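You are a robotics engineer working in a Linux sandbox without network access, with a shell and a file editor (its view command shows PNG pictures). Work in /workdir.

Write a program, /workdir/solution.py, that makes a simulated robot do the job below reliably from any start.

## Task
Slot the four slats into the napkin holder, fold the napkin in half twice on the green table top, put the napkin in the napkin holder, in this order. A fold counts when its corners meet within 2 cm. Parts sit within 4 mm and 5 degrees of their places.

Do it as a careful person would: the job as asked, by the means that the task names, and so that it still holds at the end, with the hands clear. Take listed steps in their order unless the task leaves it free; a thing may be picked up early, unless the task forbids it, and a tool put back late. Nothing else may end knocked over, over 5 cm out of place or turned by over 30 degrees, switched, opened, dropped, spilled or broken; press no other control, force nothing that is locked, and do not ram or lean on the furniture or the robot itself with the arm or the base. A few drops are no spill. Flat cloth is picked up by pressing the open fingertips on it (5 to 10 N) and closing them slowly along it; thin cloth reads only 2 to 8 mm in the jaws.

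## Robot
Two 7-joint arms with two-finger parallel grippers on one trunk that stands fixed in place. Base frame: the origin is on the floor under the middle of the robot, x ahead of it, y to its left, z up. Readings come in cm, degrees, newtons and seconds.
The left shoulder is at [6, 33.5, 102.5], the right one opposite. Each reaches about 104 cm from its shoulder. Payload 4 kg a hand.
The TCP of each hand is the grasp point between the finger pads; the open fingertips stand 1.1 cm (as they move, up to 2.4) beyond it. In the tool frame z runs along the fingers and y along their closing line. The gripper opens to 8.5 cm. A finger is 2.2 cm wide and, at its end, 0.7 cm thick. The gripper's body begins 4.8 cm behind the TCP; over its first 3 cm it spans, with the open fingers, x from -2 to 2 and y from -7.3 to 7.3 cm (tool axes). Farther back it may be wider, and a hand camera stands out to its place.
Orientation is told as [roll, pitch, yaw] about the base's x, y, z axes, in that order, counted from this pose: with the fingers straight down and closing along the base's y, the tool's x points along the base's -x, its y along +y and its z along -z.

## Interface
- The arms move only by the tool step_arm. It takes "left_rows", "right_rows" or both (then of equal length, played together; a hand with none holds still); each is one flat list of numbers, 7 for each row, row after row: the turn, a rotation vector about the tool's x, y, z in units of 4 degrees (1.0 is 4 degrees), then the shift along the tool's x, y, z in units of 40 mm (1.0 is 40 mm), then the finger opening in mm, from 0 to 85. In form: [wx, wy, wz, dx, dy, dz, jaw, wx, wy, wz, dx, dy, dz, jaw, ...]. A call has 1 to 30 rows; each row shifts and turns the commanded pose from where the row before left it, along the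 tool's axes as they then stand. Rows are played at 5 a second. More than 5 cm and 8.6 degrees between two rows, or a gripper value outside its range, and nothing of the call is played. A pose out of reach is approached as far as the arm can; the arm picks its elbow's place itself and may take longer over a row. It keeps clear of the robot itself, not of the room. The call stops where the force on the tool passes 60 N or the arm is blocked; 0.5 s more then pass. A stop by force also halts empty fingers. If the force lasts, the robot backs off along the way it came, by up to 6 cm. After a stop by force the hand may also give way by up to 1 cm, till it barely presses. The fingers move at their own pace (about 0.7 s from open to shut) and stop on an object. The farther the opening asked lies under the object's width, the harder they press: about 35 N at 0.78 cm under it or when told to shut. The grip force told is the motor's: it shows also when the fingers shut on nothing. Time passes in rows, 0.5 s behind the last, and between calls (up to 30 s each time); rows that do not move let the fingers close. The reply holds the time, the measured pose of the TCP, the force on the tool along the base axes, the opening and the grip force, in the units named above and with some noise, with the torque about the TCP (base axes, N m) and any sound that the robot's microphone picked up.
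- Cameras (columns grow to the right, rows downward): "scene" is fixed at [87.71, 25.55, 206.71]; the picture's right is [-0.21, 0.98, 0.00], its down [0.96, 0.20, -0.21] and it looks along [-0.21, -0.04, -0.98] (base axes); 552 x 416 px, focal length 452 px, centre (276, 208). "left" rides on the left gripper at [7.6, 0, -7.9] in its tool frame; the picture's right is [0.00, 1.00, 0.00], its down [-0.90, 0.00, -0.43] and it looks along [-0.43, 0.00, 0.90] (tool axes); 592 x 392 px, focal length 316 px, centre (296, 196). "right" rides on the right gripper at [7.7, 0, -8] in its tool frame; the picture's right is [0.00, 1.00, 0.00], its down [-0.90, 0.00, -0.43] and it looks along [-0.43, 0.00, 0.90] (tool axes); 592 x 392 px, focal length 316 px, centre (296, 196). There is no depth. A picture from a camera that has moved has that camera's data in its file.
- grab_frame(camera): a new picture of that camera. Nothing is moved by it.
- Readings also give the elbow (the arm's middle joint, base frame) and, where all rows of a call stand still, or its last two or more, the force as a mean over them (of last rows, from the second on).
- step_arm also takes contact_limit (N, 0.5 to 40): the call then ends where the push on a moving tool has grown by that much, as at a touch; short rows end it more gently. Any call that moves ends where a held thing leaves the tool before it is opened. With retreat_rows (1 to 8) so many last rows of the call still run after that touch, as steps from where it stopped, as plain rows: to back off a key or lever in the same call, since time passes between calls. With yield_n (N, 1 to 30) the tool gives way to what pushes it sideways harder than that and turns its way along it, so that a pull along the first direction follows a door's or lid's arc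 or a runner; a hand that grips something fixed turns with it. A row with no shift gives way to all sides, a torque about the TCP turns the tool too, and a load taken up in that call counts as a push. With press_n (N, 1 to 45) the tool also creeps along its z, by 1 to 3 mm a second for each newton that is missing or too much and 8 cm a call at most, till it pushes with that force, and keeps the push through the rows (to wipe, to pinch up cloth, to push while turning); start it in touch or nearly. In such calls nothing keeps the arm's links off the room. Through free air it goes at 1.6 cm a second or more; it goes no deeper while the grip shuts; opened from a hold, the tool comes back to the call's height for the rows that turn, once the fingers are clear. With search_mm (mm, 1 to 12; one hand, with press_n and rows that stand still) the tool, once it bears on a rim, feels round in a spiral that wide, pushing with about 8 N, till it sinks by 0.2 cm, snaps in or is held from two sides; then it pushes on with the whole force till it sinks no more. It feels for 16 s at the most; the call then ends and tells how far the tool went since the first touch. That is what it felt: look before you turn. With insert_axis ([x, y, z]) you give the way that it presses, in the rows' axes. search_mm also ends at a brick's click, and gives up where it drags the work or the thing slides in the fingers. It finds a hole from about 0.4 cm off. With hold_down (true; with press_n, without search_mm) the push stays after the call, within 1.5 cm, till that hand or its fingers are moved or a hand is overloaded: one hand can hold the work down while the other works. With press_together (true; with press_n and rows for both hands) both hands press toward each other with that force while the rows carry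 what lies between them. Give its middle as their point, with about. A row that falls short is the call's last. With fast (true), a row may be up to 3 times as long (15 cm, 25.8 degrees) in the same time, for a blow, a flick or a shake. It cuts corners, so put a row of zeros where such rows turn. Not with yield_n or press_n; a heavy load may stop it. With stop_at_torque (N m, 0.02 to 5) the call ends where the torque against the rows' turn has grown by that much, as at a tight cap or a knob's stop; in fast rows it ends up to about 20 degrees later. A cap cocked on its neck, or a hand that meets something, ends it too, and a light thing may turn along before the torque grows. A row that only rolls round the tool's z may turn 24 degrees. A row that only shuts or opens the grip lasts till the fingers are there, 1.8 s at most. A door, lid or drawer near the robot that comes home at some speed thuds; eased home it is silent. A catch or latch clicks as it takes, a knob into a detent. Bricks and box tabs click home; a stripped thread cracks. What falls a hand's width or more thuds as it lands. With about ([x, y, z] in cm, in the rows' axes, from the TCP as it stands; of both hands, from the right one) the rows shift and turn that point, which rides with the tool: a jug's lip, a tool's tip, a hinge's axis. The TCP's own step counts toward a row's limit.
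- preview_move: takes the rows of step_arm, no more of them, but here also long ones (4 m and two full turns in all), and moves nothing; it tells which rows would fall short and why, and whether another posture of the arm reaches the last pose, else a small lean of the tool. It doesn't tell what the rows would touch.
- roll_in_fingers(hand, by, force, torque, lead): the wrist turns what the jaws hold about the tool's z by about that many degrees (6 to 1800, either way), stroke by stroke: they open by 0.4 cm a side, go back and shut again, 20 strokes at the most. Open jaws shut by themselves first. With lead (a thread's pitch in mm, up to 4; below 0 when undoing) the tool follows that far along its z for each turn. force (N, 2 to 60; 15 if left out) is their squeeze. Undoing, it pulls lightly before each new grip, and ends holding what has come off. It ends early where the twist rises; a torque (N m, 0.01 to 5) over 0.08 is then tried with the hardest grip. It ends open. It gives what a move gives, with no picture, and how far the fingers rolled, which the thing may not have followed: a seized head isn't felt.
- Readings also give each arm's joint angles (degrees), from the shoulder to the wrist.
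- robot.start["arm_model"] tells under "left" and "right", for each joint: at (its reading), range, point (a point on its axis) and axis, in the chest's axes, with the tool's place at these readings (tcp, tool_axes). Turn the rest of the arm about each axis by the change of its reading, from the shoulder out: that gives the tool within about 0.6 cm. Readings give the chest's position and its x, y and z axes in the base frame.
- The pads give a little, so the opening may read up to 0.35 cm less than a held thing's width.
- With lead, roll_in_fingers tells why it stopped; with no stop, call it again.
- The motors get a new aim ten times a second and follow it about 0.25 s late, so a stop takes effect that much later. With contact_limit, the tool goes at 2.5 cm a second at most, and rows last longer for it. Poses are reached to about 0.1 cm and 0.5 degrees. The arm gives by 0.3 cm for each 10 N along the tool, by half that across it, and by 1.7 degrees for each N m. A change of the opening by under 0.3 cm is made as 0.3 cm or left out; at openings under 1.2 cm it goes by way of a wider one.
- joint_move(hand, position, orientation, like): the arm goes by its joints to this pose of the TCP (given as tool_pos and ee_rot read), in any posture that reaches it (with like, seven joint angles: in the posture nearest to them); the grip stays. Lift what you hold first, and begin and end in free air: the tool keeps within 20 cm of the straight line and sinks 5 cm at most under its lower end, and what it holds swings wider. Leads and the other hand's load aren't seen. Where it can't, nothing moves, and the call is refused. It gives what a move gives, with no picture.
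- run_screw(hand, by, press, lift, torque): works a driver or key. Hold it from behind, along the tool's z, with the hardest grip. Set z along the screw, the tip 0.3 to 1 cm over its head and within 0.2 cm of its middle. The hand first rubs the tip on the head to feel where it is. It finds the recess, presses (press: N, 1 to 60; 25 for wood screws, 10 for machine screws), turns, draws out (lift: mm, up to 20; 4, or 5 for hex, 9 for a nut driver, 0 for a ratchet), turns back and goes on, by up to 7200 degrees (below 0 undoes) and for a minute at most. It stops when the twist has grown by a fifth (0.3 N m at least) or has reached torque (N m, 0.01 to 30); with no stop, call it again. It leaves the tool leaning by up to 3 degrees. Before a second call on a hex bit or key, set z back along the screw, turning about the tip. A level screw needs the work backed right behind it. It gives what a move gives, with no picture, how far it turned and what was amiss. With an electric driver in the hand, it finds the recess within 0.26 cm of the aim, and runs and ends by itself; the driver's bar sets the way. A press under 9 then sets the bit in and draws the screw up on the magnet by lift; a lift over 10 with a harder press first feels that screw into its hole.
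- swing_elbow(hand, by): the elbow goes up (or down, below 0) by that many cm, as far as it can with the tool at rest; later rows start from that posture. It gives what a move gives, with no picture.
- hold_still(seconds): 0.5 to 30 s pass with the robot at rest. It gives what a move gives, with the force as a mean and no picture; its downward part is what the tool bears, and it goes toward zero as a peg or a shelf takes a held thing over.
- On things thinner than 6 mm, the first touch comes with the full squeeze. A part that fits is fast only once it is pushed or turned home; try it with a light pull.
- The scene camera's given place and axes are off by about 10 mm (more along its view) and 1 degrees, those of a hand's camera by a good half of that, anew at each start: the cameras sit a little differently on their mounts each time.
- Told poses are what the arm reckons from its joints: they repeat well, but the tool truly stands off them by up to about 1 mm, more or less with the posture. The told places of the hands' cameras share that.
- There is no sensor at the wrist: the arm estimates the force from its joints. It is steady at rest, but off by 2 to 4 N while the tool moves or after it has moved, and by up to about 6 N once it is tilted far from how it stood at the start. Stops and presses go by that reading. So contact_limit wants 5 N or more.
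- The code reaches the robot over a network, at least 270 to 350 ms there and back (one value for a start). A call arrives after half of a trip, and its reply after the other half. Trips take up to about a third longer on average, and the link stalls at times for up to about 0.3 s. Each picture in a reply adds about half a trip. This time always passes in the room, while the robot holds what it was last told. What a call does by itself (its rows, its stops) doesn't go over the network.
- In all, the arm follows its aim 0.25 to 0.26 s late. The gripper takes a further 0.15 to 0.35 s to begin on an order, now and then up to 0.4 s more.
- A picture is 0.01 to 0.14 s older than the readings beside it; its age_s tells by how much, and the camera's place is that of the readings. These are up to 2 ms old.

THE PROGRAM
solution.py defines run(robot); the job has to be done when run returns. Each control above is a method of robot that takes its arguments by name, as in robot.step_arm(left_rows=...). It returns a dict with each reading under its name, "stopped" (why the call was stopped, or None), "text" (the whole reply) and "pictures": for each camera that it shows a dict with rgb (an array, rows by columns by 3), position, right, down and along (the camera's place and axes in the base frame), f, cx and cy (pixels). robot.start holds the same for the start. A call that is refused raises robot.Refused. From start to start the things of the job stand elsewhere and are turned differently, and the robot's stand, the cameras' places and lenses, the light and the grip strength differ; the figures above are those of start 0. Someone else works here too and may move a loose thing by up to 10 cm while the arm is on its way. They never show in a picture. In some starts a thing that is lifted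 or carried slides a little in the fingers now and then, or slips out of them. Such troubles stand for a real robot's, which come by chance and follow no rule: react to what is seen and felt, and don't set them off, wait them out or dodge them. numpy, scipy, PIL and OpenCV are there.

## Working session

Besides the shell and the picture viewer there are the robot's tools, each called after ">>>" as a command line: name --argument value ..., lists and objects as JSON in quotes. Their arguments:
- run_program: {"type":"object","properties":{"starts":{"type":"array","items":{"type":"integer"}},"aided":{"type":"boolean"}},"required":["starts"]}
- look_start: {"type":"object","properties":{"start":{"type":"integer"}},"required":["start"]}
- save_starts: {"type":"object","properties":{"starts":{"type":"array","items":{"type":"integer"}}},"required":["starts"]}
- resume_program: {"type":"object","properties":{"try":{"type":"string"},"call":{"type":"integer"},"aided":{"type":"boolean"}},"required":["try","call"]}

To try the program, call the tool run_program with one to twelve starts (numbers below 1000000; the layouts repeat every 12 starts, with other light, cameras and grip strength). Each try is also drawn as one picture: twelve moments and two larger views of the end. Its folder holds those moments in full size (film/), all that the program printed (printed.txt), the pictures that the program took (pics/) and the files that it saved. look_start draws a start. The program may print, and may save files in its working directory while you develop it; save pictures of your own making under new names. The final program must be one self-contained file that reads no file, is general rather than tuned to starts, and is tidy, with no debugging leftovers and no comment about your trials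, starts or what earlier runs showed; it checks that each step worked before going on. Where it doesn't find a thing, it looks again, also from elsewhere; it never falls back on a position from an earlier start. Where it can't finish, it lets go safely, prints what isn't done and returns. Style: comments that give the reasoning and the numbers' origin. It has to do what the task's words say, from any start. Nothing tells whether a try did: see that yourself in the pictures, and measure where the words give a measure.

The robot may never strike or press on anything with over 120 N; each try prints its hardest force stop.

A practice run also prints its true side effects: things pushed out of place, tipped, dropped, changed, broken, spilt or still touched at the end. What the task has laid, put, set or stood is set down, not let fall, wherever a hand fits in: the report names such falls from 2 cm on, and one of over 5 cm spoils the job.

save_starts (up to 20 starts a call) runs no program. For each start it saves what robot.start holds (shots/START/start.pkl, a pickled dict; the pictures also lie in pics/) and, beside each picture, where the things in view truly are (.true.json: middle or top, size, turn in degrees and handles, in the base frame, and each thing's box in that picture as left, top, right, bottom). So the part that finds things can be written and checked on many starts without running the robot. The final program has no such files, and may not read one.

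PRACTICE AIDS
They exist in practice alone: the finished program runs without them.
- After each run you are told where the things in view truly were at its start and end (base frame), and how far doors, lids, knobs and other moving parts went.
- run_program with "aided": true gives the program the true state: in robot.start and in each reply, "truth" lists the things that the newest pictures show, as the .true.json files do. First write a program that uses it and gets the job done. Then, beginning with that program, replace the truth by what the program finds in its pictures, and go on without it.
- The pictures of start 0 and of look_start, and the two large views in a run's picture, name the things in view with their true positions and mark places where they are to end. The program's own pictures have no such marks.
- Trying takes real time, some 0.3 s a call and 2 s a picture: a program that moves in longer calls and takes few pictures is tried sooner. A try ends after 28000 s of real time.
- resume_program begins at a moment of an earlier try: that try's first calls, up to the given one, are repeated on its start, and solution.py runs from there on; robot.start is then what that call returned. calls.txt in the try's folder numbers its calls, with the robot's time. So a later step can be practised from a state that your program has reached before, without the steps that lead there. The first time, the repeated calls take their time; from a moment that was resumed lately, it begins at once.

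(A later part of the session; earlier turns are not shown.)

```bash
cd /workdir; cat src/e_napkin.py; cat dev/z_dev.py dev/cl.py
```

```text
# ---------------------------------------------------------------- napkin

def key(x=0.0, y=0.0, z=0.0, lean=0.0, turn=0.0, opening=0.0):
    """A state of the hands at the napkin, or a change of one: a place in the rim's frame, the fingers' lean away from
    the robot, a turn about the vertical, and the opening."""
    return np.array([x, y, z, lean, turn, opening], float)


INWARD = np.array([key(y=-SIDE[hand]) for hand in HANDS])  # each hand 1 cm towards the other


def path(keys, pitch):
    """One key for each row, from the first (left out) through the others, at `pitch` cm or 5 x `pitch` degrees a row."""
    counts = [math.ceil(np.linalg.norm((b - a) * key(1, 1, 1, 0.2, 0.2), axis=-1).max() / pitch)
              for a, b in zip(keys, keys[1:])]
    return [k for a, b, count in zip(keys, keys[1:], counts) for k in np.linspace(a, b, count + 1)[1:]]


def arc(start, end, bulge, count):
    """Keys on a parabola whose middle stands off the straight line by `bulge`."""
    return [start + (end - start) * t + bulge * 4 * t * (1 - t) for t in np.linspace(0, 1, count + 1)[1:]]


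class Hem:
    """How the two hands hold an edge of the napkin that overhangs the table's rim.

    A pinch from above leaves a pleat and a loose corner, and may miss the lower layers. At the rim one finger gets
    under the edge, and the pads take all layers flat by their faces, a known way from the corners.
    The fingers lean 33 degrees away from the robot, as far as the elbows allow there. A hand's lean to the side only
    turns its pads in their own plane: it keeps the left wrist bent and clear of the right hand's camera, and it gives
    the right hand more reach."""
    LEAN = 33
    BITE = key(0.3, 0, 0.5, LEAN)  # where the fingertips meet: the lower one just clears the rim on its way there

    def __init__(self, napkin, side_leans, insets):
        self.y = napkin.corners[:2, 1].mean()
        self.bite = self.BITE + key(y=self.y)
        self.across = dict(zip(HANDS, napkin.corners[:2, 1] - self.y))
        self.flaps = np.array([key(self.BITE[0] - x) for x in napkin.corners[:2, 0]])  # the cloth behind the fingertips
        self.flap = self.flaps[:, 0].mean()
        self.hanging = napkin.sides[0] - 0.8 - self.flap  # and before them; bulges and blur add 0.8 cm to an outline
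        self.side_leans, self.insets = dict(zip(HANDS, side_leans)), dict(zip(HANDS, insets))

    def fingertips(self, hand, state):
        """The place and axes of this hand's fingertips when the key is that of the middle between both hands."""
        frame = turn_z(state[4]) @ turn_by([0, -state[3], 0])
        slant = abs(math.sin(math.radians(self.side_leans[hand])))
        # The pads, 1.1 cm to either side, keep off the very corner, which droops most and would be doubled over.
        across = self.across[hand] - SIDE[hand] * (self.insets[hand] + self.flap * slant)
        return (state[:3] + frame @ [0, across, 1.1 * slant],
                frame @ turn_by([self.side_leans[hand], 0, 0]) @ join_axes(90))

    def way_in(self):
        """Keys of the lower fingertips: down before the overhang, under it, and up to the bite as the jaws shut."""
        *before, under = (key(x, 0, z, opening=8) for x, z in ((-5, 3), (-4, -2.8), (-1.2, -2.8)))
        return [self.bite + k for k in [*before, *np.linspace(under, key(), 13)]]

    def ready(self):
        """Above the way in, the hands 4 cm further apart each, to spare their cameras while they turn into place."""
        return self.bite + key(-7.5, 0, 7.5, opening=8) - 4 * INWARD


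class Folding:
    """Folds the napkin twice and lays it in the holder, each step starting from what is seen.
    Places are in the rim's frame: x into the table, y to the left, z up from the table top."""

    def __init__(self, bench):
        self.bench, self.arms = bench, bench.arms
        # The table's outline in the scene picture takes in about 1 cm of its side; the first survey corrects the rest.
        self.rim = Rim(bench.table.world([1 - bench.table.boxes[0, 1, 0], 0, 0]), bench.table.axes)
        self.napkin = None  # its outline at the last survey
        self.obstacles = None  # the y of all else that stands on the table
        self.hem = None  # while the hands are at an edge
        self.side = None  # of the open napkin's outline
        self.folds = 0
        self.open_end = 0.0  # after the second fold, the direction of the side opposite its crease

    def run(self):
        for _ in range(7):
            try:
                spot = self.search()
                for _ in range(12):
                    if apart(self.rim.world(spot), self.bench.holder.place) > 12:
                        spot = self.next_step(self.survey(spot))
                    elif self.lies_inside():
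                        return
                raise GiveUp("the napkin does not do as it should")
            except Mishap as mishap:
                reason = mishap
                self.let_go()
        raise GiveUp(reason)

    def next_step(self, napkin):
        """Does what the outline calls for, and returns where that leaves the napkin."""
        if not self.folds:
            self.side = napkin.sides.max()
        halved = napkin.sides < 0.75 * self.side
        self.folds, self.obstacles = int(halved.sum()), self.find_obstacles()
        # The edge to be taken next has to face the robot: a short end of the strip, the open end of the packet.
        turn = -90 - napkin.turn if halved[0] else -napkin.turn
        if self.folds == 2:
            self.open_end = napkin.turn + 90 * round((self.open_end - napkin.turn) / 90)
            turn = wrap(225 - self.open_end) - 45
        if abs(turn) > 20 or napkin.corners[:, 0].min() < -0.8:
            return self.arrange(turn)
        # Layers that miss each other widen the outline; a corner that is turned over or a heap hollows it.
        if np.abs(napkin.sides - np.where(halved, self.side / 2 + 0.4, self.side)).max() > 2.5 or napkin.fullness < 0.78:
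            raise Mishap("the napkin does not lie flat and square")
        return (self.fold, self.fold_over, self.put_away)[self.folds]()

    # -- finding

    def search(self):
        """Roughly where the napkin is: by the scene camera, or else by the hand cameras along the table."""
        bench = self.bench
        bench.rest(*HANDS)
        for y in (None, 30, 0, -30):
            if y is None:
                view = bench.look("scene")
            else:
                target = self.rim.world([15, y - self.rim.place[1], 0])
                view = bench.look_at(bench.nearer_hand(target), target, 48)
            points = cloth_points(view, self.rim)
            if points is not None:
                return rectangle(points)[0]
        raise Mishap("the napkin is not to be seen")

    def survey(self, spot):
        """Measures the napkin from 48 cm, which takes it in whole. The camera stays 7 cm inside the rim, where the arm
        reaches that high, and aims 7 cm to the right, so that the fingers cover none of the cloth."""
        for _ in range(3):
            slant = self.rim.axes[:2, 0] * math.degrees(math.atan2(spot[0] - 7, 46))
            view = self.bench.look_at("left", self.rim.world(spot - [0, 7, 0]), 48, slant, 90)
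            if self.rim.support is None or self.rim.support[0] < 0.5:
                self.rim = fit(self.rim, [view], [2, 0, 0, 0, 0, 2], (20, 10, 5, 3, 2))
            points = cloth_points(view, self.rim)
            if points is None:
                break
            self.napkin = Outline(points)
            if apart(self.napkin.middle, spot) < 6:
                return self.napkin
            spot = self.napkin.middle
        raise Mishap("the napkin is not where it was")

    def check_unmoved(self):
        """Bare table shows within the outline if the napkin was moved while the hands were on their way."""
        napkin, scene = self.napkin, self.bench.look("scene")
        inner = napkin.corners + 2.2 * np.array([unit(napkin.turn + a) for a in (-45, 45, 135, -135)])
        ring = np.linspace(inner, np.roll(inner, 1, axis=0), 25).reshape(-1, 3)
        if scene.shows(grow(scene.green, -1), self.rim.world(ring)).mean() > 0.08:
            raise Mishap("the napkin has been moved")

    def find_obstacles(self):
        taken = self.rim.local(self.bench.taken_places())
        return taken[taken[:, 0] < 45, 1]  # the napkin never lies further back once it is worked on

    def lane(self, room, wish):
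        """The y with that much free table to either side, or as much as there is, nearest the wish (base frame)."""
        return max(self.napkin.middle[1] + np.arange(-14, 14.1, 0.25),
                   key=lambda y: min(np.abs(self.obstacles - y).min(), room) - 0.01 * abs(self.rim.place[1] + y - wish))

    def find_corners(self, hover, expected, outward):
        """With the held edge hovering short of the corners on the table, each hand's camera sees its own one. Returns
        for each hand the key that would put its held corner over that one, which should be near the key `expected`."""
        errors = {}
        for up in (0, 2.5):
            if up:
                self.carry([hover + key(z=up)], step=1.3)
            for hand in HANDS:
                place = expected[:3] + [0, self.hem.across[hand], 0]
                corner = cloth_corner(self.bench.look(hand), self.rim, place, np.array([outward, SIDE[hand]]))
                if corner is not None:
                    errors[hand] = key(*corner - place)
            if len(errors) == 2:
                break
        if not errors:
            raise Mishap("the napkin's lower corners are not to be seen")
        return expected + [errors.get(hand, errors.get(OTHER[hand])) for hand in HANDS]

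    # -- moving

    def tips(self, hand, point, axes, opening):
        """The pose that has the fingertips at this point. Near the end of its reach the hand leans outward about
        them, which brings the wrist back."""
        tip, axes = self.rim.world(point), self.rim.axes @ axes
        tilt = np.cross(unit(azimuth_of(tip - self.arms.shoulder[hand])), UP)
        for extra in range(40):
            leaning = turn_by(tilt * extra) @ axes
            place = tip - leaning[:, 2] * tip_reach(opening)
            if self.arms.posture(hand, place, leaning)[0] < 72:
                break
        return place, leaning, opening

    def slide(self, hand, *keys):
        """Presses the open fingertips on the cloth and takes it along through the keys. The pads grip it better than
        the table does, and 8.5 cm apart they turn it too. 6 N is enough, and leaves no dent."""
        bench, arms = self.bench, self.arms

        def poses(states, up):
            return [self.tips(hand, state[:3] + UP * up, join_axes(state[4]), 8.5) for state in states]

        bench.rest(OTHER[hand])
        bench.go({hand: poses([keys[0] + key(z=z) for z in (8, 3)], 0)})
        bench.go({hand: poses(keys[:1], 0.5)}, 1.0)
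        self.check_unmoved()
        arms.grip([hand], *[8.5] * 6, press_n=6)
        depth = arms.pose(hand)[0][2] - poses(keys[:1], 0)[0][0][2]
        arms.move(hand, *poses([*path(keys, 0.8), keys[-1]], depth), press_n=6)
        bench.go({hand: poses([keys[-1] + key(z=z) for z in (1.5, 4, 9)], 0)})

    def pose(self, hand, state, still=0):
        """With `still`, the key tells the place of the far (1) or near (-1) fingertip instead of the middle of both."""
        point, axes = self.hem.fingertips(hand, state)
        return self.tips(hand, point - still * axes[:, 1] * state[5] / 2, axes, state[5])

    def carry(self, keys, still=0, step=4.0):
        """Takes both hands through the keys, each one key for both or a pair."""
        self.bench.go({hand: [self.pose(hand, np.broadcast_to(pair, (2, 6))[i], still) for pair in keys]
                       for i, hand in enumerate(HANDS)}, step)
        if not np.any(keys[-1][..., 5]) and not self.holds_hem():
            raise Mishap("the napkin is not in the fingers")

    def holds_hem(self):
        """Even one layer keeps the shut jaws 0.2 cm apart."""
        return all(self.arms.jaw[hand] == 0 and self.arms.width(hand) > 0.08 for hand in HANDS)

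    def release(self, state, still, steps):
        """Opens to 1.6 cm, waits for the fingers, and draws them off in steps of (opening, ahead, up)."""
        ahead, steps = unit(np.mean(state[..., 4])), [(1.6, 0, 0)] * 4 + steps
        self.carry([state + key(*ahead * x + UP * z, opening=opening) for opening, x, z in steps], still)
        self.hem = None

    # -- the steps

    def arrange(self, turn):
        """Turns the napkin about its middle, just far enough inside the rim for its corners to swing past. It ends
        where both arms reach it well: the strip, which the right hand has to follow furthest, more to the right."""
        napkin = self.napkin
        radius = np.hypot(*napkin.sides) / 2
        heading = napkin.turn + 90 * (turn < 45)
        start = key(*napkin.middle, turn=heading)
        # The cloth twists a little under the fingers and stays 2.5 % behind.
        turned = key(radius + 0.5, self.lane(radius + 1.5, 26), 0, turn=heading + 1.025 * turn)
        keys = [start, turned]
        if self.folds == 1:
            keys.append(turned + key(y=self.lane(napkin.sides.min() / 2 + 2, 20.5) - turned[1]))
        self.slide("left", *keys)
        self.open_end += turn
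        return keys[-1][:3]

    def to_rim(self, lane, overhang):
        """Draws the napkin by its near edge, so that it is pulled and stays flat, till that edge overhangs the rim."""
        for _ in range(3):
            left, right = self.napkin.corners[:2]
            edge, turn = (left + right) / 2, azimuth_of(left - right) - 90
            # More than 2 cm aside would wrinkle it.
            goal = np.array([-overhang, edge[1] + np.clip(lane - edge[1], -2, 2), 0])
            self.slide("left", key(*edge + unit(turn) * 5, turn=turn), key(*goal + [5, 0, 0]))
            napkin = self.survey(self.napkin.middle + goal - edge)
            napkin.corners[:2, 0] -= 0.3  # the overhang droops by 20 degrees and looks that much shorter than it is
            misses = napkin.corners[:2, 0] + overhang
            if abs(misses.mean()) < 0.65 and np.ptp(misses) < 1.3:
                return
        raise Mishap("the napkin does not come to the table's edge")

    def scoop(self, side_leans, insets):
        hem = self.hem = Hem(self.napkin, side_leans, insets)
        self.carry([hem.ready()], -1)
        self.check_unmoved()
        self.carry(hem.way_in()[:3], -1, 2.5)
        self.carry(hem.way_in()[3:] + [hem.bite] * 3, -1)
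        return hem

    def fold(self):
        """The first fold. The open napkin is longer than the right arm reaches, so it is lifted till it hangs free,
        which also smooths it, and is laid out from near the rim: half of it away from the robot, and the rest back."""
        lane = self.lane(20, 20)
        self.to_rim(lane, 1.9)
        hem = self.scoop((-15, 0), (1.7, 1.7))
        landing, half = 7.5, (hem.hanging + hem.flap) / 2  # the hands need 7.5 cm of table to draw back over
        # The cloth hangs 1 cm before the fingertips, and they go on by 2.5 cm till it lands.
        hung = key(landing - 3.5, lane, hem.hanging + 2, hem.LEAN)
        # It is laid 1.5 cm past its middle, so that the way back rolls the crease into place instead of dragging it.
        laid = key(landing + half + 1.8, lane, hem.hanging - half - 1.5, hem.LEAN)
        hover = key(landing + hem.flap + 4, lane, 4.5, hem.LEAN)
        self.carry(path([hem.bite, key(3, hem.y, 18, hem.LEAN), hung], 2.0))
        self.arms.settle(1.0)  # till it has stopped swinging
        self.carry(path([hung, laid], 1.3))
        self.carry(arc(laid, hover, key(-0.7, 0, 0.7), 10))
        # The pads hold the flap slanting and the cloth stretched: laid flat and let go, its corners come 0.6 cm nearer,
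        # 0.2 cm to the left and 0.2 cm further out.
        corners = self.find_corners(hover, key(landing, lane), -1)
        goal = corners + hem.flaps + key(0.6, -0.2, 0.8, hem.LEAN) + 0.2 * INWARD
        self.carry(path([hover, goal + key(z=1.2), goal], 0.9))
        # The lower finger stays put while the upper one opens, and is then drawn out from under the flap.
        self.release(goal, -1, [(2.6, -1, 0), (3.6, -2, 0.1), (4.6, -3, 0.2), (5, -4, 0.3), (5, -6, 1.3), (5, -5, 9)])
        return np.array([landing + half / 2, lane, 0])

    def fold_over(self):
        """The second fold. The strip's two layers would part if it hung free, so its far half stays on the table. The
        near end is lifted till it has drawn the far end within reach, and is then turned over onto it."""
        self.to_rim(self.lane(self.napkin.sides[1] / 2 + 2, 20.5), 2.2)
        hem = self.scoop((-25, 10), (1.7, 1.7))
        far = 16.5  # half the strip's length: the crease comes to lie at the rim
        # Up at the rim, then on a quarter circle round the crease. The fingers come upright, as the cloth then runs
        # straight out of them.
        rising = [hem.bite, key(-1, hem.y, 3, hem.LEAN), key(-1.5, hem.y, hem.hanging - far + 4.5, 20)]
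        over = [key(far - back, hem.y, up, lean)
                for back, up, lean in ((17, 14, 12), (14.5, 13, 6), (12, 11.7, 3), (9, 9.7, 0), (6.3, 7, 0))]
        self.carry(path(rising + over, 1.2))
        # The fingertips stop short by the flap, which falls forward when they open, and 0.9 cm up, on four layers.
        goal = self.find_corners(over[-1], key(far, hem.y), 1) - hem.flaps + key(-0.2, 0.4, 0.9)
        self.carry(path([over[-1], goal + key(-1.1, 0, 2.7), goal], 0.8))
        self.open_end = 0.0
        # The near finger stays put behind the flap, so that no layer can fall back, while the far one makes way.
        self.release(goal, -1, [(2.6, 0, 0), (3.6, 0, 0.1), (4.4, 0, 0.2), (4.4, 0, 0.2), (4.4, 0.5, 0.6), (4.4, 1, 1.1),
                                (4.4, 1, 2.2), (4.4, -2, 7.2)])
        return np.array([far / 2, hem.y, 0])

    def put_away(self):
        """The packet is taken by its open end, where the pads hold all four layers, so that nothing can swing open.
        Its crease is set down near the holder's far side, and it is laid down towards the robot."""
        bench = self.bench
        Slatting(bench).run()  # measures the holder afresh, and sees that all slats are still seated
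        self.to_rim(self.napkin.middle[1], 2.6)
        # The left pad keeps 3 cm from the first fold's crease, which is stiff enough to prop the jaws open.
        hem = self.scoop((-20, 7), (3.0, 1.7))
        middle, half = self.rim.local(bench.holder.place), (hem.hanging + hem.flap) / 2

        def way_down(turn):
            """The packet passes 2.5 cm over the slats, and at 10 degrees of lean the hands fit between them. They draw
            back about 1.5 cm further than the cloth is long: slack would gather in the lowest layer and push it out."""
            return [key(*middle + unit(turn) * x + UP * z, 10, turn) for x, z in (
                (half, hem.hanging + 6.5), (half + 0.6, hem.hanging + 0.5), (hem.flap - half - 0.2, 1.4))]

        def ease(turn):
            """How well the arms reach that way, and how upright the fingers stay."""
            poses = [(hand, *self.pose(hand, state)) for hand in HANDS for state in way_down(turn)]
            return min(min(self.arms.margin(*pose), 0.5) - pose[2][2, 2] for pose in poses)

        # The far side is one of the two that lie ahead.
        side = (azimuth_of(bench.holder.axes[:, 0]) - azimuth_of(self.rim.axes[:, 0])) % 90
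        turn = max((turn for turn in (side, side - 90) if abs(turn) < 58), key=ease)
        lifted, (over, landed, down) = key(6, hem.y, hem.hanging + 7.5, hem.LEAN), way_down(turn)
        self.carry(path([hem.bite, lifted, over], 1.8))
        self.arms.settle(1.0)
        views = [bench.look(hand) for hand in HANDS]
        if max(fit(bench.holder, [view], [0.3, 0.3, 0, 0, 0, 1], (4, 3, 2), hidden=grow(view.cloth | view.dark, 2))
               .support[0] for view in views) < 0.35:
            raise Mishap("the holder is no longer where it was")
        self.carry(path([over, landed], 1.2) + arc(landed, down, key(*(UP - unit(turn)) * 0.8), 18))
        self.release(down, 0, [(2.6, 0.4, 0.3), (3.6, 0.3, 0.7), (3.6, 0.3, 1), (3.6, 0.2, 1.4), (4.2, 0.1, 2.2),
                               (5, -0.1, 3.3), (6, -0.3, 4.5), (6, -1, 8.5), (6, -2, 14)])
        return middle

    def lies_inside(self):
        """Whether the packet lies between the slats. If it rides on one, it is slid towards the middle."""
        bench = self.bench
        points = cloth_points(bench.inspect_holder(), self.rim, 1.5)
        if points is None:
            raise Mishap("the napkin is not in the holder")
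        self.napkin = Outline(points)
        if self.napkin.sides.max() > 0.75 * self.side:
            raise GiveUp("the napkin has come unfolded")
        if np.abs(bench.holder.local(self.rim.world(points))[:, :2]).max() < Holder.SLOT_LINE:
            return True
        middles = self.napkin.middle, self.rim.local(bench.holder.place)
        self.slide(bench.nearer_hand(bench.holder.place), *(key(x, y, 1.5) for x, y, _ in middles))
        return False

    def let_go(self):
        """After a mishap. Cloth that both hands still hold is lifted till it hangs free and laid out flat again, with
        the held edge back at the rim; there the hands go out the way they came in."""
        bench, hem = self.bench, self.hem
        try:
            if hem and self.holds_hem():
                hung = key(hem.hanging, hem.y, hem.hanging + 2, hem.LEAN)
                bench.rise(HANDS, 8)
                self.carry([hung], step=1.8)
                self.arms.settle(1.0)
                self.carry(path([hung, hem.bite], 1.3))
            if hem and all(self.rim.local(self.arms.pose(hand)[0])[0] < 1.5 for hand in HANDS):
                shut = not any(self.arms.jaw.values())
                self.carry((hem.way_in()[::-1] if shut else []) + [hem.ready()], -1, 2.5)
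        except Mishap:
            pass
        self.hem = None
        bench.let_go()

# ================= DEV ONLY
import pickle as _pk, time as _tm, traceback as _tb, functools as _ft, os as _os
_LOG = open('log.txt', 'w'); _REC = open('rec.pkl', 'wb'); _S = {'n': 0, 't': 0, 'depth': 0, 'truth': None}
def _fmt(x):
    if isinstance(x, Holder): return f"H{x.place.round(2).tolist()} y{azimuth_of(x.axes[:,0]):.2f} s{None if x.support is None else x.support.round(2).tolist()}"
    if isinstance(x, Slat): return f"S{x.place.round(2).tolist()} y{azimuth_of(x.axes[:,0]):.1f} p{math.degrees(math.asin(np.clip(x.axes[2,0],-1,1))):.1f} r{math.degrees(math.atan2(x.axes[2,1],x.axes[2,2])):.1f} s{None if x.support is None else x.support.round(2).tolist()}"
    if isinstance(x, Grip): return f"G{x.place.round(2).tolist()}{split_axes(x.axes).round(1).tolist()}"
    if isinstance(x, View): return 'view'
    if isinstance(x, np.ndarray): return str(x.round(2).tolist()) if x.size <= 24 else f'arr{x.shape}'
    if isinstance(x, (float, np.floating)): return f'{x:.2f}'
    if isinstance(x, dict): return '{' + ', '.join(f'{k}:{_fmt(v)}' for k, v in x.items()) + '}'
    if isinstance(x, (list, tuple)): return '[' + ', '.join(map(_fmt, x[:6])) + (f' ..{len(x)}' if len(x) > 6 else '') + ']'
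    if hasattr(x, 'brief'): return x.brief()
    return str(x)[:90] if not str(x).startswith('<') else type(x).__name__
def log(*a):
    _LOG.write(f"{_S['n']:4d} {_S['t']:6.1f} " + '  ' * _S['depth'] + ' '.join(x if isinstance(x, str) else _fmt(x) for x in a) + '\n'); _LOG.flush()
def _trace(owner, *names):
    for name in names:
        f = owner[name] if isinstance(owner, dict) else getattr(owner, name)
        def make(f, name):
            def g(*a, **k):
                args = a if isinstance(owner, dict) else a[1:]
                log('>', name, *args, *([k] if k else [])); _S['depth'] += 1; t = _tm.process_time()
                try: r = f(*a, **k)
                finally: _S['depth'] -= 1
                if r is not None or _tm.process_time() - t > 1: log('<', name, r, f'cpu{_tm.process_time()-t:.1f}')
                return r
            return g
        if isinstance(owner, dict): owner[name] = make(f, name)
        else: setattr(owner, name, make(f, name))
def _init(s, *a):
    Exception.__init__(s, *a); log('!!', type(s).__name__, *a, [f'{f.name}:{f.lineno}' for f in _tb.extract_stack()[:-1] if f.name != 'g'][-4:])
Mishap.__init__ = GiveUp.__init__ = _init
_fit = fit
def fit(thing, views, freedom, *a, **k):
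    r = _fit(thing, views, freedom, *a, **k)
    who = _tb.extract_stack()[-2].name
    if who in ('close_on', 'seat', 'calibrate', 'inspect_holder'): log('fit', r, 'd', thing.local(r.place))
    return r
def _truth(T):
    out = []
    for t in T:
        if t['name'] == 'napkin': out.append(f"N{t['own_corners']} top{t['top_z']}")
        elif 'centre' in t and t['name'] in ('side slat', 'napkin holder', 'slotted block') and _S.get('all', 1): out.append(f"{t['name'][:2]}{t['centre']}{t['yaw']}/{t['tilt']}")
    return ' '.join(out).replace(', ', ',')
class _Proxy:
    def __init__(s, robot):
        s._r = robot; s.Refused = robot.Refused
        s.start = robot.start; s._rec('start', {}, robot.start)
    def _rec(s, name, k, r):
        q = dict(r); q['pictures'] = {c: dict(p, rgb=cv2.imencode('.png', np.asarray(p['rgb']))[1] if name == 'start' else None) for c, p in (r.get('pictures') or {}).items()}
        _pk.dump((name, k, q), _REC); _REC.flush()
        if r.get('truth'): _S['truth'] = r['truth']
    def __getattr__(s, name):
        f = getattr(s._r, name)
        def g(**k):
            r = f(**k); _S['n'] += 1; _S['t'] = r.get('time', _S['t']); s._rec(name, k, r)
            if name == 'grab_frame': log('pic', k['camera'], _truth(r.get('truth') or []))
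            elif name == 'step_arm':
                hs = [h for h in HANDS if h + '_rows' in k]
                def pose(h):
                    R = Rotation.from_euler('xyz', r[h + '_ee_rot'], degrees=True).as_matrix() @ np.diag([-1., 1, -1])
                    return f"{h[0]}{r[h+'_tool_pos']}{split_axes(R).round().astype(int).tolist()} F{r[h+'_contact_force']} w{r[h+'_width']} j{np.round(r[h+'_joint angles'][4:]).astype(int).tolist()}".replace(', ', ',')
                extra = [l for l in r['text'].split('\n') if 'stops so far' not in l and not l.startswith(('time', 'left_', 'right_', 'chest', 'left joints', 'right joints'))]
                log('mv', len(k[hs[0] + '_rows']) // 7, *[pose(h) for h in hs], *[f'{a}={v}' for a, v in k.items() if 'rows' not in a], *[('## ' + l[:200]) for l in extra if l.strip()])
            elif name != 'hold_still': log('@@', name, k, r['text'][:0])
            return r
        return g
_trace(globals(), 'find_slats')
_trace(Bench, 'search_holder', 'calibrate', 'inspect_holder')
_trace(Slatting, 'loose_spots', 'handle', 'take', 'close_on', 'carry', 'seat', 'stand', 'turn_up', 'shift', 'let_go', 'set_down')
_run = run
def run(robot):
    try: _run(_Proxy(robot))
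    except Exception:
        log(_tb.format_exc()); print(_tb.format_exc()[-600:])
    log('end')

def _brief(s):
    return f"O m{_F.rim.world(s.middle)[:2].round(1).tolist()} s{s.sides.round(1).tolist()} t{s.turn:.1f} f{s.fullness:.2f} c{_F.rim.world(s.corners)[:, :2].round(1).tolist()}".replace(', ', ',')
Outline.brief = _brief
_fi = Folding.__init__
def _fi2(s, b):
    global _F; _F = s; _S['all'] = 0; _fi(s, b)
Folding.__init__ = _fi2
_fit2 = fit
def fit(thing, views, freedom, *a, **k):
    r = _fit(thing, views, freedom, *a, **k)
    who = _tb.extract_stack()[-2].name
    if who in ('close_on', 'seat', 'calibrate', 'inspect_holder', 'put_away', '<genexpr>') : log('fit', r, 'd', thing.local(r.place))
    if who == 'survey': log('rim', r.place, azimuth_of(r.axes[:, 0]), r.support)
    return r
_cc = cloth_corner
def cloth_corner(view, rim, expected, outward):
    c = _cc(view, rim, expected, outward)
    log('corner', 'left' if outward[1] > 0 else 'right', rim.world(expected), c is not None and rim.world(c)); return c
_rel = Folding.release
def _release(s, *a):
    if PEEK:
        for h in HANDS: s.bench.robot.grab_frame(camera=h)
    _rel(s, *a)
Folding.release = _release
_trace(Folding, 'survey', 'arrange', 'to_rim', 'fold', 'fold_over', 'put_away', 'lies_inside', 'let_go', 'lane', 'search')
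_LAY={(66.6,-10.3):0,(68.3,-7.4):1,(67.8,-7.4):2,(73.1,-8.2):3,(71.3,-13.0):4,(64.1,-9.2):5,(70.8,-8.5):6,(74.6,-11.8):7,(66.6,-6.0):8,(72.5,-11.8):9,(71.2,-7.2):10,(69.6,-6.3):11}
_cal = Bench.calibrate
def _cal2(bench):
    _cal(bench)
    L = _S['L'] = min(_LAY.items(), key=lambda e: apart(bench.holder.place[:2], e[0]))[1]
    for k, v in VARIANT.get(L, {}).items(): setattr(Folding, k, v)
    log('variant', L, VARIANT.get(L))
Bench.calibrate = _cal2
_sr = Slatting.run
Slatting.run = lambda s: _sr(s) if SLATS else s.bench.inspect_holder() and None
```

>>> run_program --starts '[24,25,26,27,28,29,30,31,32,33,34,35]' --aided true

```text
start 24: the program ran to its end; ended at 1221 s after 534 calls; force stops 0; side effects: none; picture: runs/038_start24/film.png
truly, at the start (base frame, cm): napkin holder middle [66.6, -10.3, 76.1], turned -163.0 degrees; side slat middle [60.0, 56.8, 76.6], turned -126.0 degrees; side slat middle [62.8, 54.8, 76.6], turned -126.0 degrees; side slat middle [65.5, 52.7, 76.6], turned -126.0 degrees; side slat middle [68.3, 50.7, 76.6], turned -126.0 degrees; napkin middle [67.0, 25.1, 74.0], its own corners [[50.9, 42.4, 74.1], [50.0, 10.2, 74.1], [82.2, 8.5, 74.1], [83.2, 40.8, 74.1]], 100% lying open; green table top top [79.8, 25.0, 74.0], turned -90.0 degrees; napkin holder top [66.6, -10.3, 75.0], turned -163.0 degrees; slotted block middle [64.2, 53.8, 74.9], turned -126.0 degrees
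truly, at the end (base frame, cm): napkin holder middle [66.2, -10.3, 76.1], turned -163.0 degrees; side slat middle [69.3, -20.2, 77.0], turned 17.0 degrees; side slat middle [56.3, -13.3, 77.0], turned -73.0 degrees; side slat middle [76.2, -7.3, 77.0], turned -73.0 degrees; side slat middle [63.2, -0.3, 77.0], turned -163.0 degrees; napkin middle [66.1, -11.1, 75.4], its own corners [[60.3, -20.1, 75.1], [60.7, -20.3, 75.2], [60.5, -20.3, 75.3], [60.4, -19.8, 75.1]], 27% lying open; green table top top [79.8, 25.0, 74.0], turned -90.0 degrees; napkin holder top [66.2, -10.3, 75.0], turned -163.0 degrees; blue cased muffin middle [48.3, -61.5, 77.1], turned -129.0 degrees; slotted block middle [58.7, 55.3, 74.9], turned -125.0 degrees; muffin board middle [60.3, -69.5, 74.4], turned -90.0 degrees

start 25: the program ran to its end; ended at 617 s after 273 calls; force stops 0; side effects: none; picture: runs/038_start25/film.png
truly, at the start (base frame, cm): napkin holder middle [68.3, -7.4, 76.1], turned 18.0 degrees; side slat middle [57.0, 60.3, 76.6], turned -104.0 degrees; side slat middle [60.3, 59.5, 76.6], turned -104.0 degrees; side slat middle [63.6, 58.7, 76.6], turned -104.0 degrees; side slat middle [66.9, 57.9, 76.6], turned -104.0 degrees; napkin middle [74.6, 28.8, 74.0], its own corners [[58.4, 45.9, 74.1], [57.7, 13.6, 74.1], [90.0, 12.3, 74.1], [90.6, 44.6, 74.1]], 100% lying open; green table top top [79.8, 30.0, 74.0], turned -90.0 degrees; napkin holder top [68.3, -7.4, 75.0], turned 18.0 degrees; slotted block middle [62.0, 59.1, 74.9], turned -104.0 degrees
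truly, at the end (base frame, cm): napkin holder middle [68.2, -7.5, 76.1], turned 18.0 degrees; side slat middle [78.1, -4.3, 77.0], turned -72.0 degrees; side slat middle [65.0, 2.5, 77.0], turned 18.0 degrees; side slat middle [58.3, -10.7, 77.0], turned 108.0 degrees; side slat middle [71.3, -17.4, 77.0], turned -162.0 degrees; napkin middle [67.6, -7.8, 75.4], its own corners [[62.6, -17.4, 75.1], [62.7, -17.5, 75.2], [62.9, -17.6, 75.3], [62.6, -17.0, 75.1]], 27% lying open; green table top top [79.8, 30.0, 74.0], turned -90.0 degrees; napkin holder top [68.2, -7.5, 75.0], turned 18.0 degrees; blue cased muffin middle [48.3, -56.5, 77.1], turned -129.0 degrees; red cased muffin middle [48.3, -64.5, 77.1], turned 106.0 degrees; green cased muffin middle [56.3, -56.5, 77.1], turned 12.0 degrees; blue cased muffin middle [56.3, -64.5, 77.1], turned -113.0 degrees; green cased muffin middle [64.3, -56.5, 77.1], turned -160.0 degrees; muffin board middle [60.3, -64.5, 74.4], turned -90.0 degrees; slotted block middle [62.0, 59.1, 74.9], turned -104.0 degrees; red cased muffin middle [64.3, -64.5, 77.1], turned 90.0 degrees

start 26: the program ran to its end; ended at 654 s after 302 calls; force stops 0; side effects: none; picture: runs/038_start26/film.png
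truly, at the start (base frame, cm): napkin holder middle [67.8, -7.5, 76.1], turned 89.0 degrees; side slat middle [63.6, 58.1, 76.6], turned -122.0 degrees; side slat middle [66.5, 56.3, 76.6], turned -122.0 degrees; side slat middle [69.4, 54.5, 76.6], turned -122.0 degrees; side slat middle [72.3, 52.7, 76.6], turned -122.0 degrees; napkin middle [76.3, 25.7, 74.0], its own corners [[60.7, 43.4, 74.1], [58.9, 11.1, 74.1], [91.1, 8.7, 74.1], [92.9, 41.0, 74.1]], 100% lying open; green table top top [79.8, 25.0, 74.0], turned -90.0 degrees; napkin holder top [67.8, -7.5, 75.0], turned 89.0 degrees; slotted block middle [68.0, 55.4, 74.9], turned -122.0 degrees
truly, at the end (base frame, cm): napkin holder middle [67.7, -7.5, 76.1], turned 88.0 degrees; side slat middle [68.0, 2.9, 77.0], turned 178.0 degrees; side slat middle [57.3, -7.2, 77.0], turned 88.0 degrees; side slat middle [67.4, -17.9, 77.0], turned 178.0 degrees; side slat middle [78.1, -7.8, 77.0], turned -92.0 degrees; napkin middle [67.7, -8.0, 75.4], its own corners [[59.4, -15.5, 75.1], [59.9, -15.1, 75.3], [59.8, -15.3, 75.4], [59.7, -15.3, 75.1]], 27% lying open; green table top top [79.8, 25.0, 74.0], turned -90.0 degrees; napkin holder top [67.7, -7.5, 75.0], turned 88.0 degrees; blue cased muffin middle [48.3, -61.5, 77.1], turned -129.0 degrees; muffin board middle [60.3, -69.5, 74.4], turned -90.0 degrees; slotted block middle [67.9, 55.4, 74.9], turned -122.0 degrees

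start 27: the program ran to its end; ended at 668 s after 301 calls; force stops 0; side effects: none; picture: runs/038_start27/film.png
truly, at the start (base frame, cm): napkin holder middle [73.1, -8.2, 76.1], turned 153.0 degrees; side slat middle [64.3, 61.3, 76.6], turned -123.0 degrees; side slat middle [67.1, 59.5, 76.6], turned -123.0 degrees; side slat middle [70.0, 57.6, 76.6], turned -123.0 degrees; side slat middle [72.9, 55.8, 76.6], turned -123.0 degrees; napkin middle [70.3, 25.0, 74.0], its own corners [[53.8, 41.9, 74.1], [53.6, 9.5, 74.1], [85.9, 8.7, 74.1], [86.1, 41.0, 74.1]], 100% lying open; green table top top [79.8, 25.0, 74.0], turned -90.0 degrees; napkin holder top [73.1, -8.2, 75.0], turned 153.0 degrees; slotted block middle [68.6, 58.6, 74.9], turned -123.0 degrees
truly, at the end (base frame, cm): napkin holder middle [73.0, -8.2, 76.1], turned 152.0 degrees; side slat middle [63.8, -3.3, 77.0], turned 62.0 degrees; side slat middle [68.2, -17.4, 77.0], turned 152.0 degrees; side slat middle [77.9, 1.0, 77.0], turned 152.0 degrees; side slat middle [82.2, -13.1, 77.0], turned -118.0 degrees; napkin middle [72.6, -7.9, 75.4], its own corners [[62.4, -10.1, 75.2], [62.5, -10.4, 75.2], [62.3, -11.1, 75.2], [62.4, -10.1, 75.1]], 27% lying open; green table top top [79.8, 25.0, 74.0], turned -90.0 degrees; napkin holder top [73.0, -8.2, 75.0], turned 152.0 degrees; blue cased muffin middle [48.3, -61.5, 77.1], turned -129.0 degrees; red cased muffin middle [48.3, -69.5, 77.1], turned 106.0 degrees; green cased muffin middle [56.3, -61.5, 77.1], turned 12.0 degrees; blue cased muffin middle [56.3, -69.5, 77.1], turned -113.0 degrees; green cased muffin middle [64.3, -61.5, 77.1], turned -160.0 degrees; muffin board middle [60.3, -69.5, 74.4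], turned -90.0 degrees; red cased muffin middle [64.3, -69.5, 77.1], turned 90.0 degrees; slotted block middle [68.5, 58.6, 74.9], turned -123.0 degrees

start 28: the program ran to its end; ended at 681 s after 306 calls; force stops 0; side effects: none; picture: runs/038_start28/film.png
truly, at the start (base frame, cm): napkin holder middle [71.3, -13.0, 76.1], turned -146.0 degrees; side slat middle [58.3, 53.5, 76.6], turned -100.0 degrees; side slat middle [61.7, 52.9, 76.6], turned -100.0 degrees; side slat middle [65.0, 52.3, 76.6], turned -100.0 degrees; side slat middle [68.4, 51.7, 76.6], turned -100.0 degrees; napkin middle [74.4, 24.7, 74.0], its own corners [[56.8, 40.4, 74.1], [58.9, 8.2, 74.1], [91.1, 9.6, 74.1], [89.1, 41.8, 74.1]], 100% lying open; green table top top [79.8, 25.0, 74.0], turned -90.0 degrees; napkin holder top [71.3, -13.0, 75.0], turned -146.0 degrees; slotted block middle [63.3, 52.6, 74.9], turned -100.0 degrees
truly, at the end (base frame, cm): napkin holder middle [71.1, -13.1, 76.1], turned -145.0 degrees; side slat middle [79.6, -7.2, 77.0], turned -55.0 degrees; side slat middle [65.2, -4.6, 77.0], turned 35.0 degrees; side slat middle [62.5, -19.1, 77.0], turned -55.0 degrees; side slat middle [77.0, -21.6, 77.0], turned -145.0 degrees; napkin middle [70.6, -13.7, 75.4], its own corners [[68.1, -24.3, 75.1], [67.9, -23.9, 75.3], [68.7, -24.3, 75.4], [68.4, -23.7, 75.1]], 27% lying open; green table top top [79.8, 25.0, 74.0], turned -90.0 degrees; napkin holder top [71.1, -13.1, 75.0], turned -145.0 degrees; blue cased muffin middle [48.3, -61.5, 77.1], turned -129.0 degrees; red cased muffin middle [48.3, -69.5, 77.1], turned 106.0 degrees; green cased muffin middle [56.3, -61.5, 77.1], turned 12.0 degrees; blue cased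 muffin middle [56.3, -69.5, 77.1], turned -113.0 degrees; green cased muffin middle [64.3, -61.5, 77.1], turned -160.0 degrees; slotted block middle [63.3, 52.6, 74.9], turned -100.0 degrees; muffin board middle [60.3, -69.5, 74.4], turned -90.0 degrees; red cased muffin middle [64.3, -69.5, 77.1], turned 90.0 degrees

start 29: the program ran to its end; ended at 612 s after 272 calls; force stops 0; side effects: none; picture: runs/038_start29/film.png
truly, at the start (base frame, cm): napkin holder middle [64.1, -9.2, 76.1], turned 2.0 degrees; side slat middle [57.2, 52.8, 76.6], turned -73.0 degrees; side slat middle [60.4, 53.8, 76.6], turned -73.0 degrees; side slat middle [63.7, 54.8, 76.6], turned -73.0 degrees; side slat middle [66.9, 55.8, 76.6], turned -73.0 degrees; napkin middle [70.3, 24.9, 74.0], its own corners [[53.8, 41.9, 74.1], [53.6, 9.5, 74.1], [85.9, 8.6, 74.1], [86.2, 41.0, 74.1]], 100% lying open; green table top top [79.8, 25.0, 74.0], turned -90.0 degrees; napkin holder top [64.1, -9.2, 75.0], turned 2.0 degrees; slotted block middle [62.1, 54.3, 74.9], turned -73.0 degrees
truly, at the end (base frame, cm): napkin holder middle [64.1, -9.1, 76.1], turned 2.0 degrees; side slat middle [63.7, 1.3, 77.0], turned -178.0 degrees; side slat middle [53.7, -9.5, 77.0], turned 92.0 degrees; side slat middle [64.4, -19.5, 77.0], turned -178.0 degrees; side slat middle [74.5, -8.7, 77.0], turned 92.0 degrees; napkin middle [63.3, -9.4, 75.4], its own corners [[55.6, -17.3, 75.1], [56.1, -17.0, 75.3], [56.1, -17.2, 75.4], [55.9, -17.3, 75.1]], 28% lying open; green table top top [79.8, 25.0, 74.0], turned -90.0 degrees; napkin holder top [64.1, -9.1, 75.0], turned 2.0 degrees; blue cased muffin middle [48.3, -61.5, 77.1], turned -129.0 degrees; red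 cased muffin middle [48.3, -69.5, 77.1], turned 106.0 degrees; green cased muffin middle [56.3, -61.5, 77.1], turned 12.0 degrees; blue cased muffin middle [56.3, -69.5, 77.1], turned -113.0 degrees; slotted block middle [62.1, 54.3, 74.9], turned -73.0 degrees; green cased muffin middle [64.3, -61.5, 77.1], turned -160.0 degrees; muffin board middle [60.3, -69.5, 74.4], turned -90.0 degrees; red cased muffin middle [64.3, -69.5, 77.1], turned 90.0 degrees

start 30: the program ran to its end; ended at 839 s after 378 calls; force stops 0; side effects: none; picture: runs/038_start30/film.png
truly, at the start (base frame, cm): napkin holder middle [70.8, -8.5, 76.1], turned 118.0 degrees; side slat middle [59.0, 52.9, 76.6], turned -70.0 degrees; side slat middle [62.2, 54.0, 76.6], turned -70.0 degrees; side slat middle [65.4, 55.1, 76.6], turned -70.0 degrees; side slat middle [68.6, 56.3, 76.6], turned -70.0 degrees; napkin middle [70.3, 25.0, 74.0], its own corners [[53.8, 41.9, 74.1], [53.6, 9.5, 74.1], [85.9, 8.7, 74.1], [86.1, 41.0, 74.1]], 100% lying open; green table top top [79.8, 25.0, 74.0], turned -90.0 degrees; napkin holder top [70.8, -8.5, 75.0], turned 118.0 degrees; slotted block middle [63.8, 54.6, 74.9], turned -70.0 degrees
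truly, at the end (base frame, cm): napkin holder middle [70.9, -8.3, 76.1], turned 118.0 degrees; side slat middle [61.8, -13.3, 77.0], turned 118.0 degrees; side slat middle [80.1, -3.4, 77.0], turned 118.0 degrees; side slat middle [66.0, 0.8, 77.0], turned -152.0 degrees; side slat middle [75.9, -17.5, 77.0], turned -152.0 degrees; napkin middle [70.5, -8.6, 75.4], its own corners [[67.5, -19.1, 75.2], [67.0, -18.3, 75.3], [67.6, -19.0, 75.4], [67.3, -18.8, 75.1]], 27% lying open; green table top top [79.8, 25.0, 74.0], turned -90.0 degrees; napkin holder top [70.9, -8.3, 75.0], turned 118.0 degrees; blue cased muffin middle [48.3, -61.5, 77.1], turned -129.0 degrees; red cased muffin middle [48.3, -69.5, 77.1], turned 106.0 degrees; green cased muffin middle [56.3, -61.5, 77.1], turned 12.0 degrees; blue cased muffin middle [56.3, -69.5, 77.1], turned -113.0 degrees; green cased muffin middle [64.3, -61.5, 77.1], turned -160.0 degrees; slotted block middle [63.6, 54.5, 74.9], turned -71.0 degrees; muffin board middle [60.3, -69.5, 74.4], turned -90.0 degrees; red cased muffin middle [64.3, -69.5, 77.1], turned 90.0 degrees

start 31: the program ran to its end; ended at 701 s after 303 calls; force stops 0; side effects: none; picture: runs/038_start31/film.png
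truly, at the start (base frame, cm): napkin holder middle [74.7, -11.8, 76.1], turned 75.0 degrees; side slat middle [63.4, 54.6, 76.6], turned -97.0 degrees; side slat middle [66.8, 54.1, 76.6], turned -97.0 degrees; side slat middle [70.2, 53.7, 76.6], turned -97.0 degrees; side slat middle [73.5, 53.3, 76.6], turned -97.0 degrees; napkin middle [67.2, 26.1, 74.0], its own corners [[51.0, 43.3, 74.1], [50.3, 11.0, 74.1], [82.6, 9.7, 74.1], [83.2, 42.0, 74.1]], 100% lying open; green table top top [79.8, 25.0, 74.0], turned -90.0 degrees; napkin holder top [74.7, -11.8, 75.0], turned 75.0 degrees
truly, at the end (base frame, cm): napkin holder middle [74.4, -11.7, 76.1], turned 74.0 degrees; side slat middle [77.2, -1.7, 77.0], turned -16.0 degrees; side slat middle [64.4, -8.9, 77.0], turned -106.0 degrees; side slat middle [71.6, -21.8, 77.0], turned 164.0 degrees; side slat middle [84.4, -14.7, 77.0], turned -106.0 degrees; napkin middle [73.2, -12.0, 75.4], its own corners [[63.6, -17.4, 75.1], [63.8, -17.3, 75.3], [64.3, -17.6, 75.3], [64.1, -16.6, 75.1]], 27% lying open; green table top top [79.8, 25.0, 74.0], turned -90.0 degrees; napkin holder top [74.4, -11.7, 75.0], turned 74.0 degrees; blue cased muffin middle [48.3, -61.5, 77.1], turned -129.0 degrees; red cased muffin middle [48.3, -69.5, 77.1], turned 106.0 degrees; green cased muffin middle [56.3, -61.5, 77.1], turned 12.0 degrees; blue cased muffin middle [56.3, -69.5, 77.1], turned -113.0 degrees; green cased muffin middle [64.3, -61.5, 77.1], turned -160.0 degrees; muffin board middle [60.3, -69.5, 74.4], turned -90.0 degrees; red cased muffin middle [64.3, -69.5, 77.1], turned 90.0 degrees; slotted block middle [68.4, 53.9, 74.9], turned -97.0 degrees

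start 32: the program ran to its end; ended at 586 s after 272 calls; force stops 0; side effects: none; picture: runs/038_start32/film.png
truly, at the start (base frame, cm): napkin holder middle [66.6, -6.0, 76.1], turned -89.0 degrees; side slat middle [64.2, 56.7, 76.6], turned -113.0 degrees; side slat middle [67.4, 55.3, 76.6], turned -113.0 degrees; side slat middle [70.5, 54.0, 76.6], turned -113.0 degrees; side slat middle [73.6, 52.7, 76.6], turned -113.0 degrees; napkin middle [74.4, 24.8, 74.0], its own corners [[57.2, 40.8, 74.1], [58.5, 8.6, 74.1], [90.8, 9.3, 74.1], [89.4, 41.5, 74.1]], 100% lying open; green table top top [79.8, 25.0, 74.0], turned -90.0 degrees; napkin holder top [66.6, -6.0, 75.0], turned -89.0 degrees; slotted block middle [68.9, 54.7, 74.9], turned -113.0 degrees
truly, at the end (base frame, cm): napkin holder middle [66.6, -5.9, 76.1], turned -88.0 degrees; side slat middle [66.4, 4.4, 77.0], turned -178.0 degrees; side slat middle [56.2, -6.3, 77.0], turned 92.0 degrees; side slat middle [66.9, -16.4, 77.0], turned -178.0 degrees; side slat middle [77.0, -5.7, 77.0], turned 91.0 degrees; napkin middle [66.1, -6.9, 75.4], its own corners [[58.3, -14.4, 75.1], [58.4, -13.9, 75.3], [58.4, -14.2, 75.3], [58.3, -13.7, 75.1]], 26% lying open; green table top top [79.8, 25.0, 74.0], turned -90.0 degrees; napkin holder top [66.6, -5.9, 75.0], turned -88.0 degrees; blue cased muffin middle [48.3, -61.5, 77.1], turned -129.0 degrees; green cased muffin middle [56.3, -61.5, 77.1], turned 12.0 degrees; blue cased muffin middle [56.3, -69.5, 77.1], turned -113.0 degrees; green cased muffin middle [64.3, -61.5, 77.1], turned -160.0 degrees; muffin board middle [60.3, -69.5, 74.4], turned -90.0 degrees; red cased muffin middle [64.3, -69.5, 77.1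], turned 90.0 degrees; slotted block middle [68.6, 54.8, 74.9], turned -112.0 degrees; blue cased muffin middle [72.3, -61.5, 77.1], turned -176.0 degrees

start 33: the program ran to its end; ended at 797 s after 370 calls; force stops 0; side effects: none; picture: runs/038_start33/film.png
truly, at the start (base frame, cm): napkin holder middle [72.5, -11.8, 76.1], turned -162.0 degrees; side slat middle [57.9, 57.2, 76.6], turned -74.0 degrees; side slat middle [61.1, 58.1, 76.6], turned -74.0 degrees; side slat middle [64.4, 59.1, 76.6], turned -74.0 degrees; side slat middle [67.7, 60.0, 76.6], turned -74.0 degrees; napkin middle [70.3, 24.9, 74.0], its own corners [[53.8, 41.9, 74.1], [53.6, 9.5, 74.1], [85.9, 8.6, 74.1], [86.2, 41.0, 74.1]], 100% lying open; green table top top [79.8, 25.0, 74.0], turned -90.0 degrees; napkin holder top [72.5, -11.8, 75.0], turned -162.0 degrees; slotted block middle [62.8, 58.6, 74.9], turned -74.0 degrees
truly, at the end (base frame, cm): napkin holder middle [72.2, -11.5, 76.1], turned -162.0 degrees; side slat middle [69.1, -1.6, 77.0], turned -162.0 degrees; side slat middle [62.3, -14.6, 77.0], turned 108.0 degrees; side slat middle [82.1, -8.3, 77.0], turned 108.0 degrees; side slat middle [75.4, -21.4, 77.0], turned -162.0 degrees; napkin middle [71.5, -11.9, 75.4], its own corners [[66.2, -21.6, 75.1], [66.7, -21.5, 75.3], [66.9, -21.5, 75.4], [66.6, -20.9, 75.1]], 27% lying open; green table top top [79.8, 25.0, 74.0], turned -90.0 degrees; napkin holder top [72.2, -11.5, 75.0], turned -162.0 degrees; blue cased muffin middle [48.3, -61.5, 77.1], turned -129.0 degrees; slotted block middle [62.7, 58.6, 74.9], turned -74.0 degrees; muffin board middle [60.3, -69.5, 74.4], turned -90.0 degrees

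start 34: the program ran to its end; ended at 683 s after 302 calls; force stops 0; side effects: none; picture: runs/038_start34/film.png
truly, at the start (base frame, cm): napkin holder middle [71.2, -7.2, 76.1], turned 72.0 degrees; side slat middle [60.5, 61.6, 76.6], turned -117.0 degrees; side slat middle [63.5, 60.0, 76.6], turned -117.0 degrees; side slat middle [66.5, 58.4, 76.6], turned -117.0 degrees; side slat middle [69.6, 56.9, 76.6], turned -117.0 degrees; napkin middle [73.5, 23.1, 74.0], its own corners [[57.3, 40.2, 74.1], [56.6, 7.9, 74.1], [88.9, 6.6, 74.1], [89.5, 38.9, 74.1]], 100% lying open; green table top top [79.8, 25.0, 74.0], turned -90.0 degrees; napkin holder top [71.2, -7.2, 75.0], turned 72.0 degrees; slotted block middle [65.0, 59.2, 74.9], turned -117.0 degrees
truly, at the end (base frame, cm): napkin holder middle [70.9, -7.2, 76.1], turned 71.0 degrees; side slat middle [61.1, -3.7, 77.0], turned 71.0 degrees; side slat middle [67.5, -17.0, 77.0], turned 161.0 degrees; side slat middle [74.4, 2.6, 77.0], turned 161.0 degrees; side slat middle [80.7, -10.6, 77.0], turned -109.0 degrees; napkin middle [69.6, -7.4, 75.4], its own corners [[59.7, -11.8, 75.1], [59.9, -11.9, 75.3], [60.2, -11.9, 75.4], [60.0, -10.7, 75.1]], 27% lying open; green table top top [79.8, 25.0, 74.0], turned -90.0 degrees; napkin holder top [70.9, -7.2, 75.0], turned 71.0 degrees; blue cased muffin middle [48.3, -61.5, 77.1], turned -129.0 degrees; red cased muffin middle [48.3, -69.5, 77.1], turned 106.0 degrees; green cased muffin middle [56.3, -61.5, 77.1], turned 12.0 degrees; blue cased muffin middle [56.3, -69.5, 77.1], turned -113.0 degrees; green cased muffin middle [64.3, -61.5, 77.1], turned -160.0 degrees; muffin board middle [60.3, -69.5, 74.4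], turned -90.0 degrees; slotted block middle [65.0, 59.2, 74.9], turned -117.0 degrees; red cased muffin middle [64.3, -69.5, 77.1], turned 90.0 degrees

start 35: the program ran to its end; ended at 803 s after 351 calls; force stops 0; side effects: none; picture: runs/038_start35/film.png
truly, at the start (base frame, cm): napkin holder middle [69.6, -6.3, 76.1], turned -95.0 degrees; side slat middle [59.1, 57.8, 76.6], turned -88.0 degrees; side slat middle [62.5, 57.9, 76.6], turned -88.0 degrees; side slat middle [65.9, 58.0, 76.6], turned -88.0 degrees; side slat middle [69.3, 58.2, 76.6], turned -88.0 degrees; napkin middle [70.3, 24.9, 74.0], its own corners [[53.8, 41.9, 74.1], [53.6, 9.5, 74.1], [85.9, 8.6, 74.1], [86.2, 41.0, 74.1]], 100% lying open; green table top top [79.8, 25.0, 74.0], turned -90.0 degrees; napkin holder top [69.6, -6.3, 75.0], turned -95.0 degrees; slotted block middle [64.2, 58.0, 74.9], turned -88.0 degrees
truly, at the end (base frame, cm): napkin holder middle [69.6, -6.3, 76.1], turned -96.0 degrees; side slat middle [59.3, -5.3, 77.0], turned 84.0 degrees; side slat middle [68.6, -16.7, 77.0], turned 174.0 degrees; side slat middle [70.7, 4.1, 77.0], turned -6.0 degrees; side slat middle [80.0, -7.4, 77.0], turned -96.0 degrees; napkin middle [69.2, -6.8, 75.4], its own corners [[60.6, -13.8, 75.2], [60.9, -13.3, 75.3], [61.0, -13.7, 75.3], [60.7, -13.2, 75.1]], 26% lying open; green table top top [79.8, 25.0, 74.0], turned -90.0 degrees; napkin holder top [69.6, -6.3, 75.0], turned -96.0 degrees; blue cased muffin middle [48.3, -61.5, 77.1], turned -129.0 degrees; red cased muffin middle [48.3, -69.5, 77.1], turned 106.0 degrees; green cased muffin middle [56.3, -61.5, 77.1], turned 12.0 degrees; blue cased muffin middle [56.3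, -69.5, 77.1], turned -113.0 degrees; green cased muffin middle [64.3, -61.5, 77.1], turned -160.0 degrees; slotted block middle [64.3, 58.0, 74.9], turned -88.0 degrees; muffin board middle [60.3, -69.5, 74.4], turned -90.0 degrees; red cased muffin middle [64.3, -69.5, 77.1], turned 90.0 degrees
```

```bash
cd /workdir; python dev/cs.py 'runs/038_*' 2>&1 | cut -c1-260 | head -120
```

```text
(no output)
```

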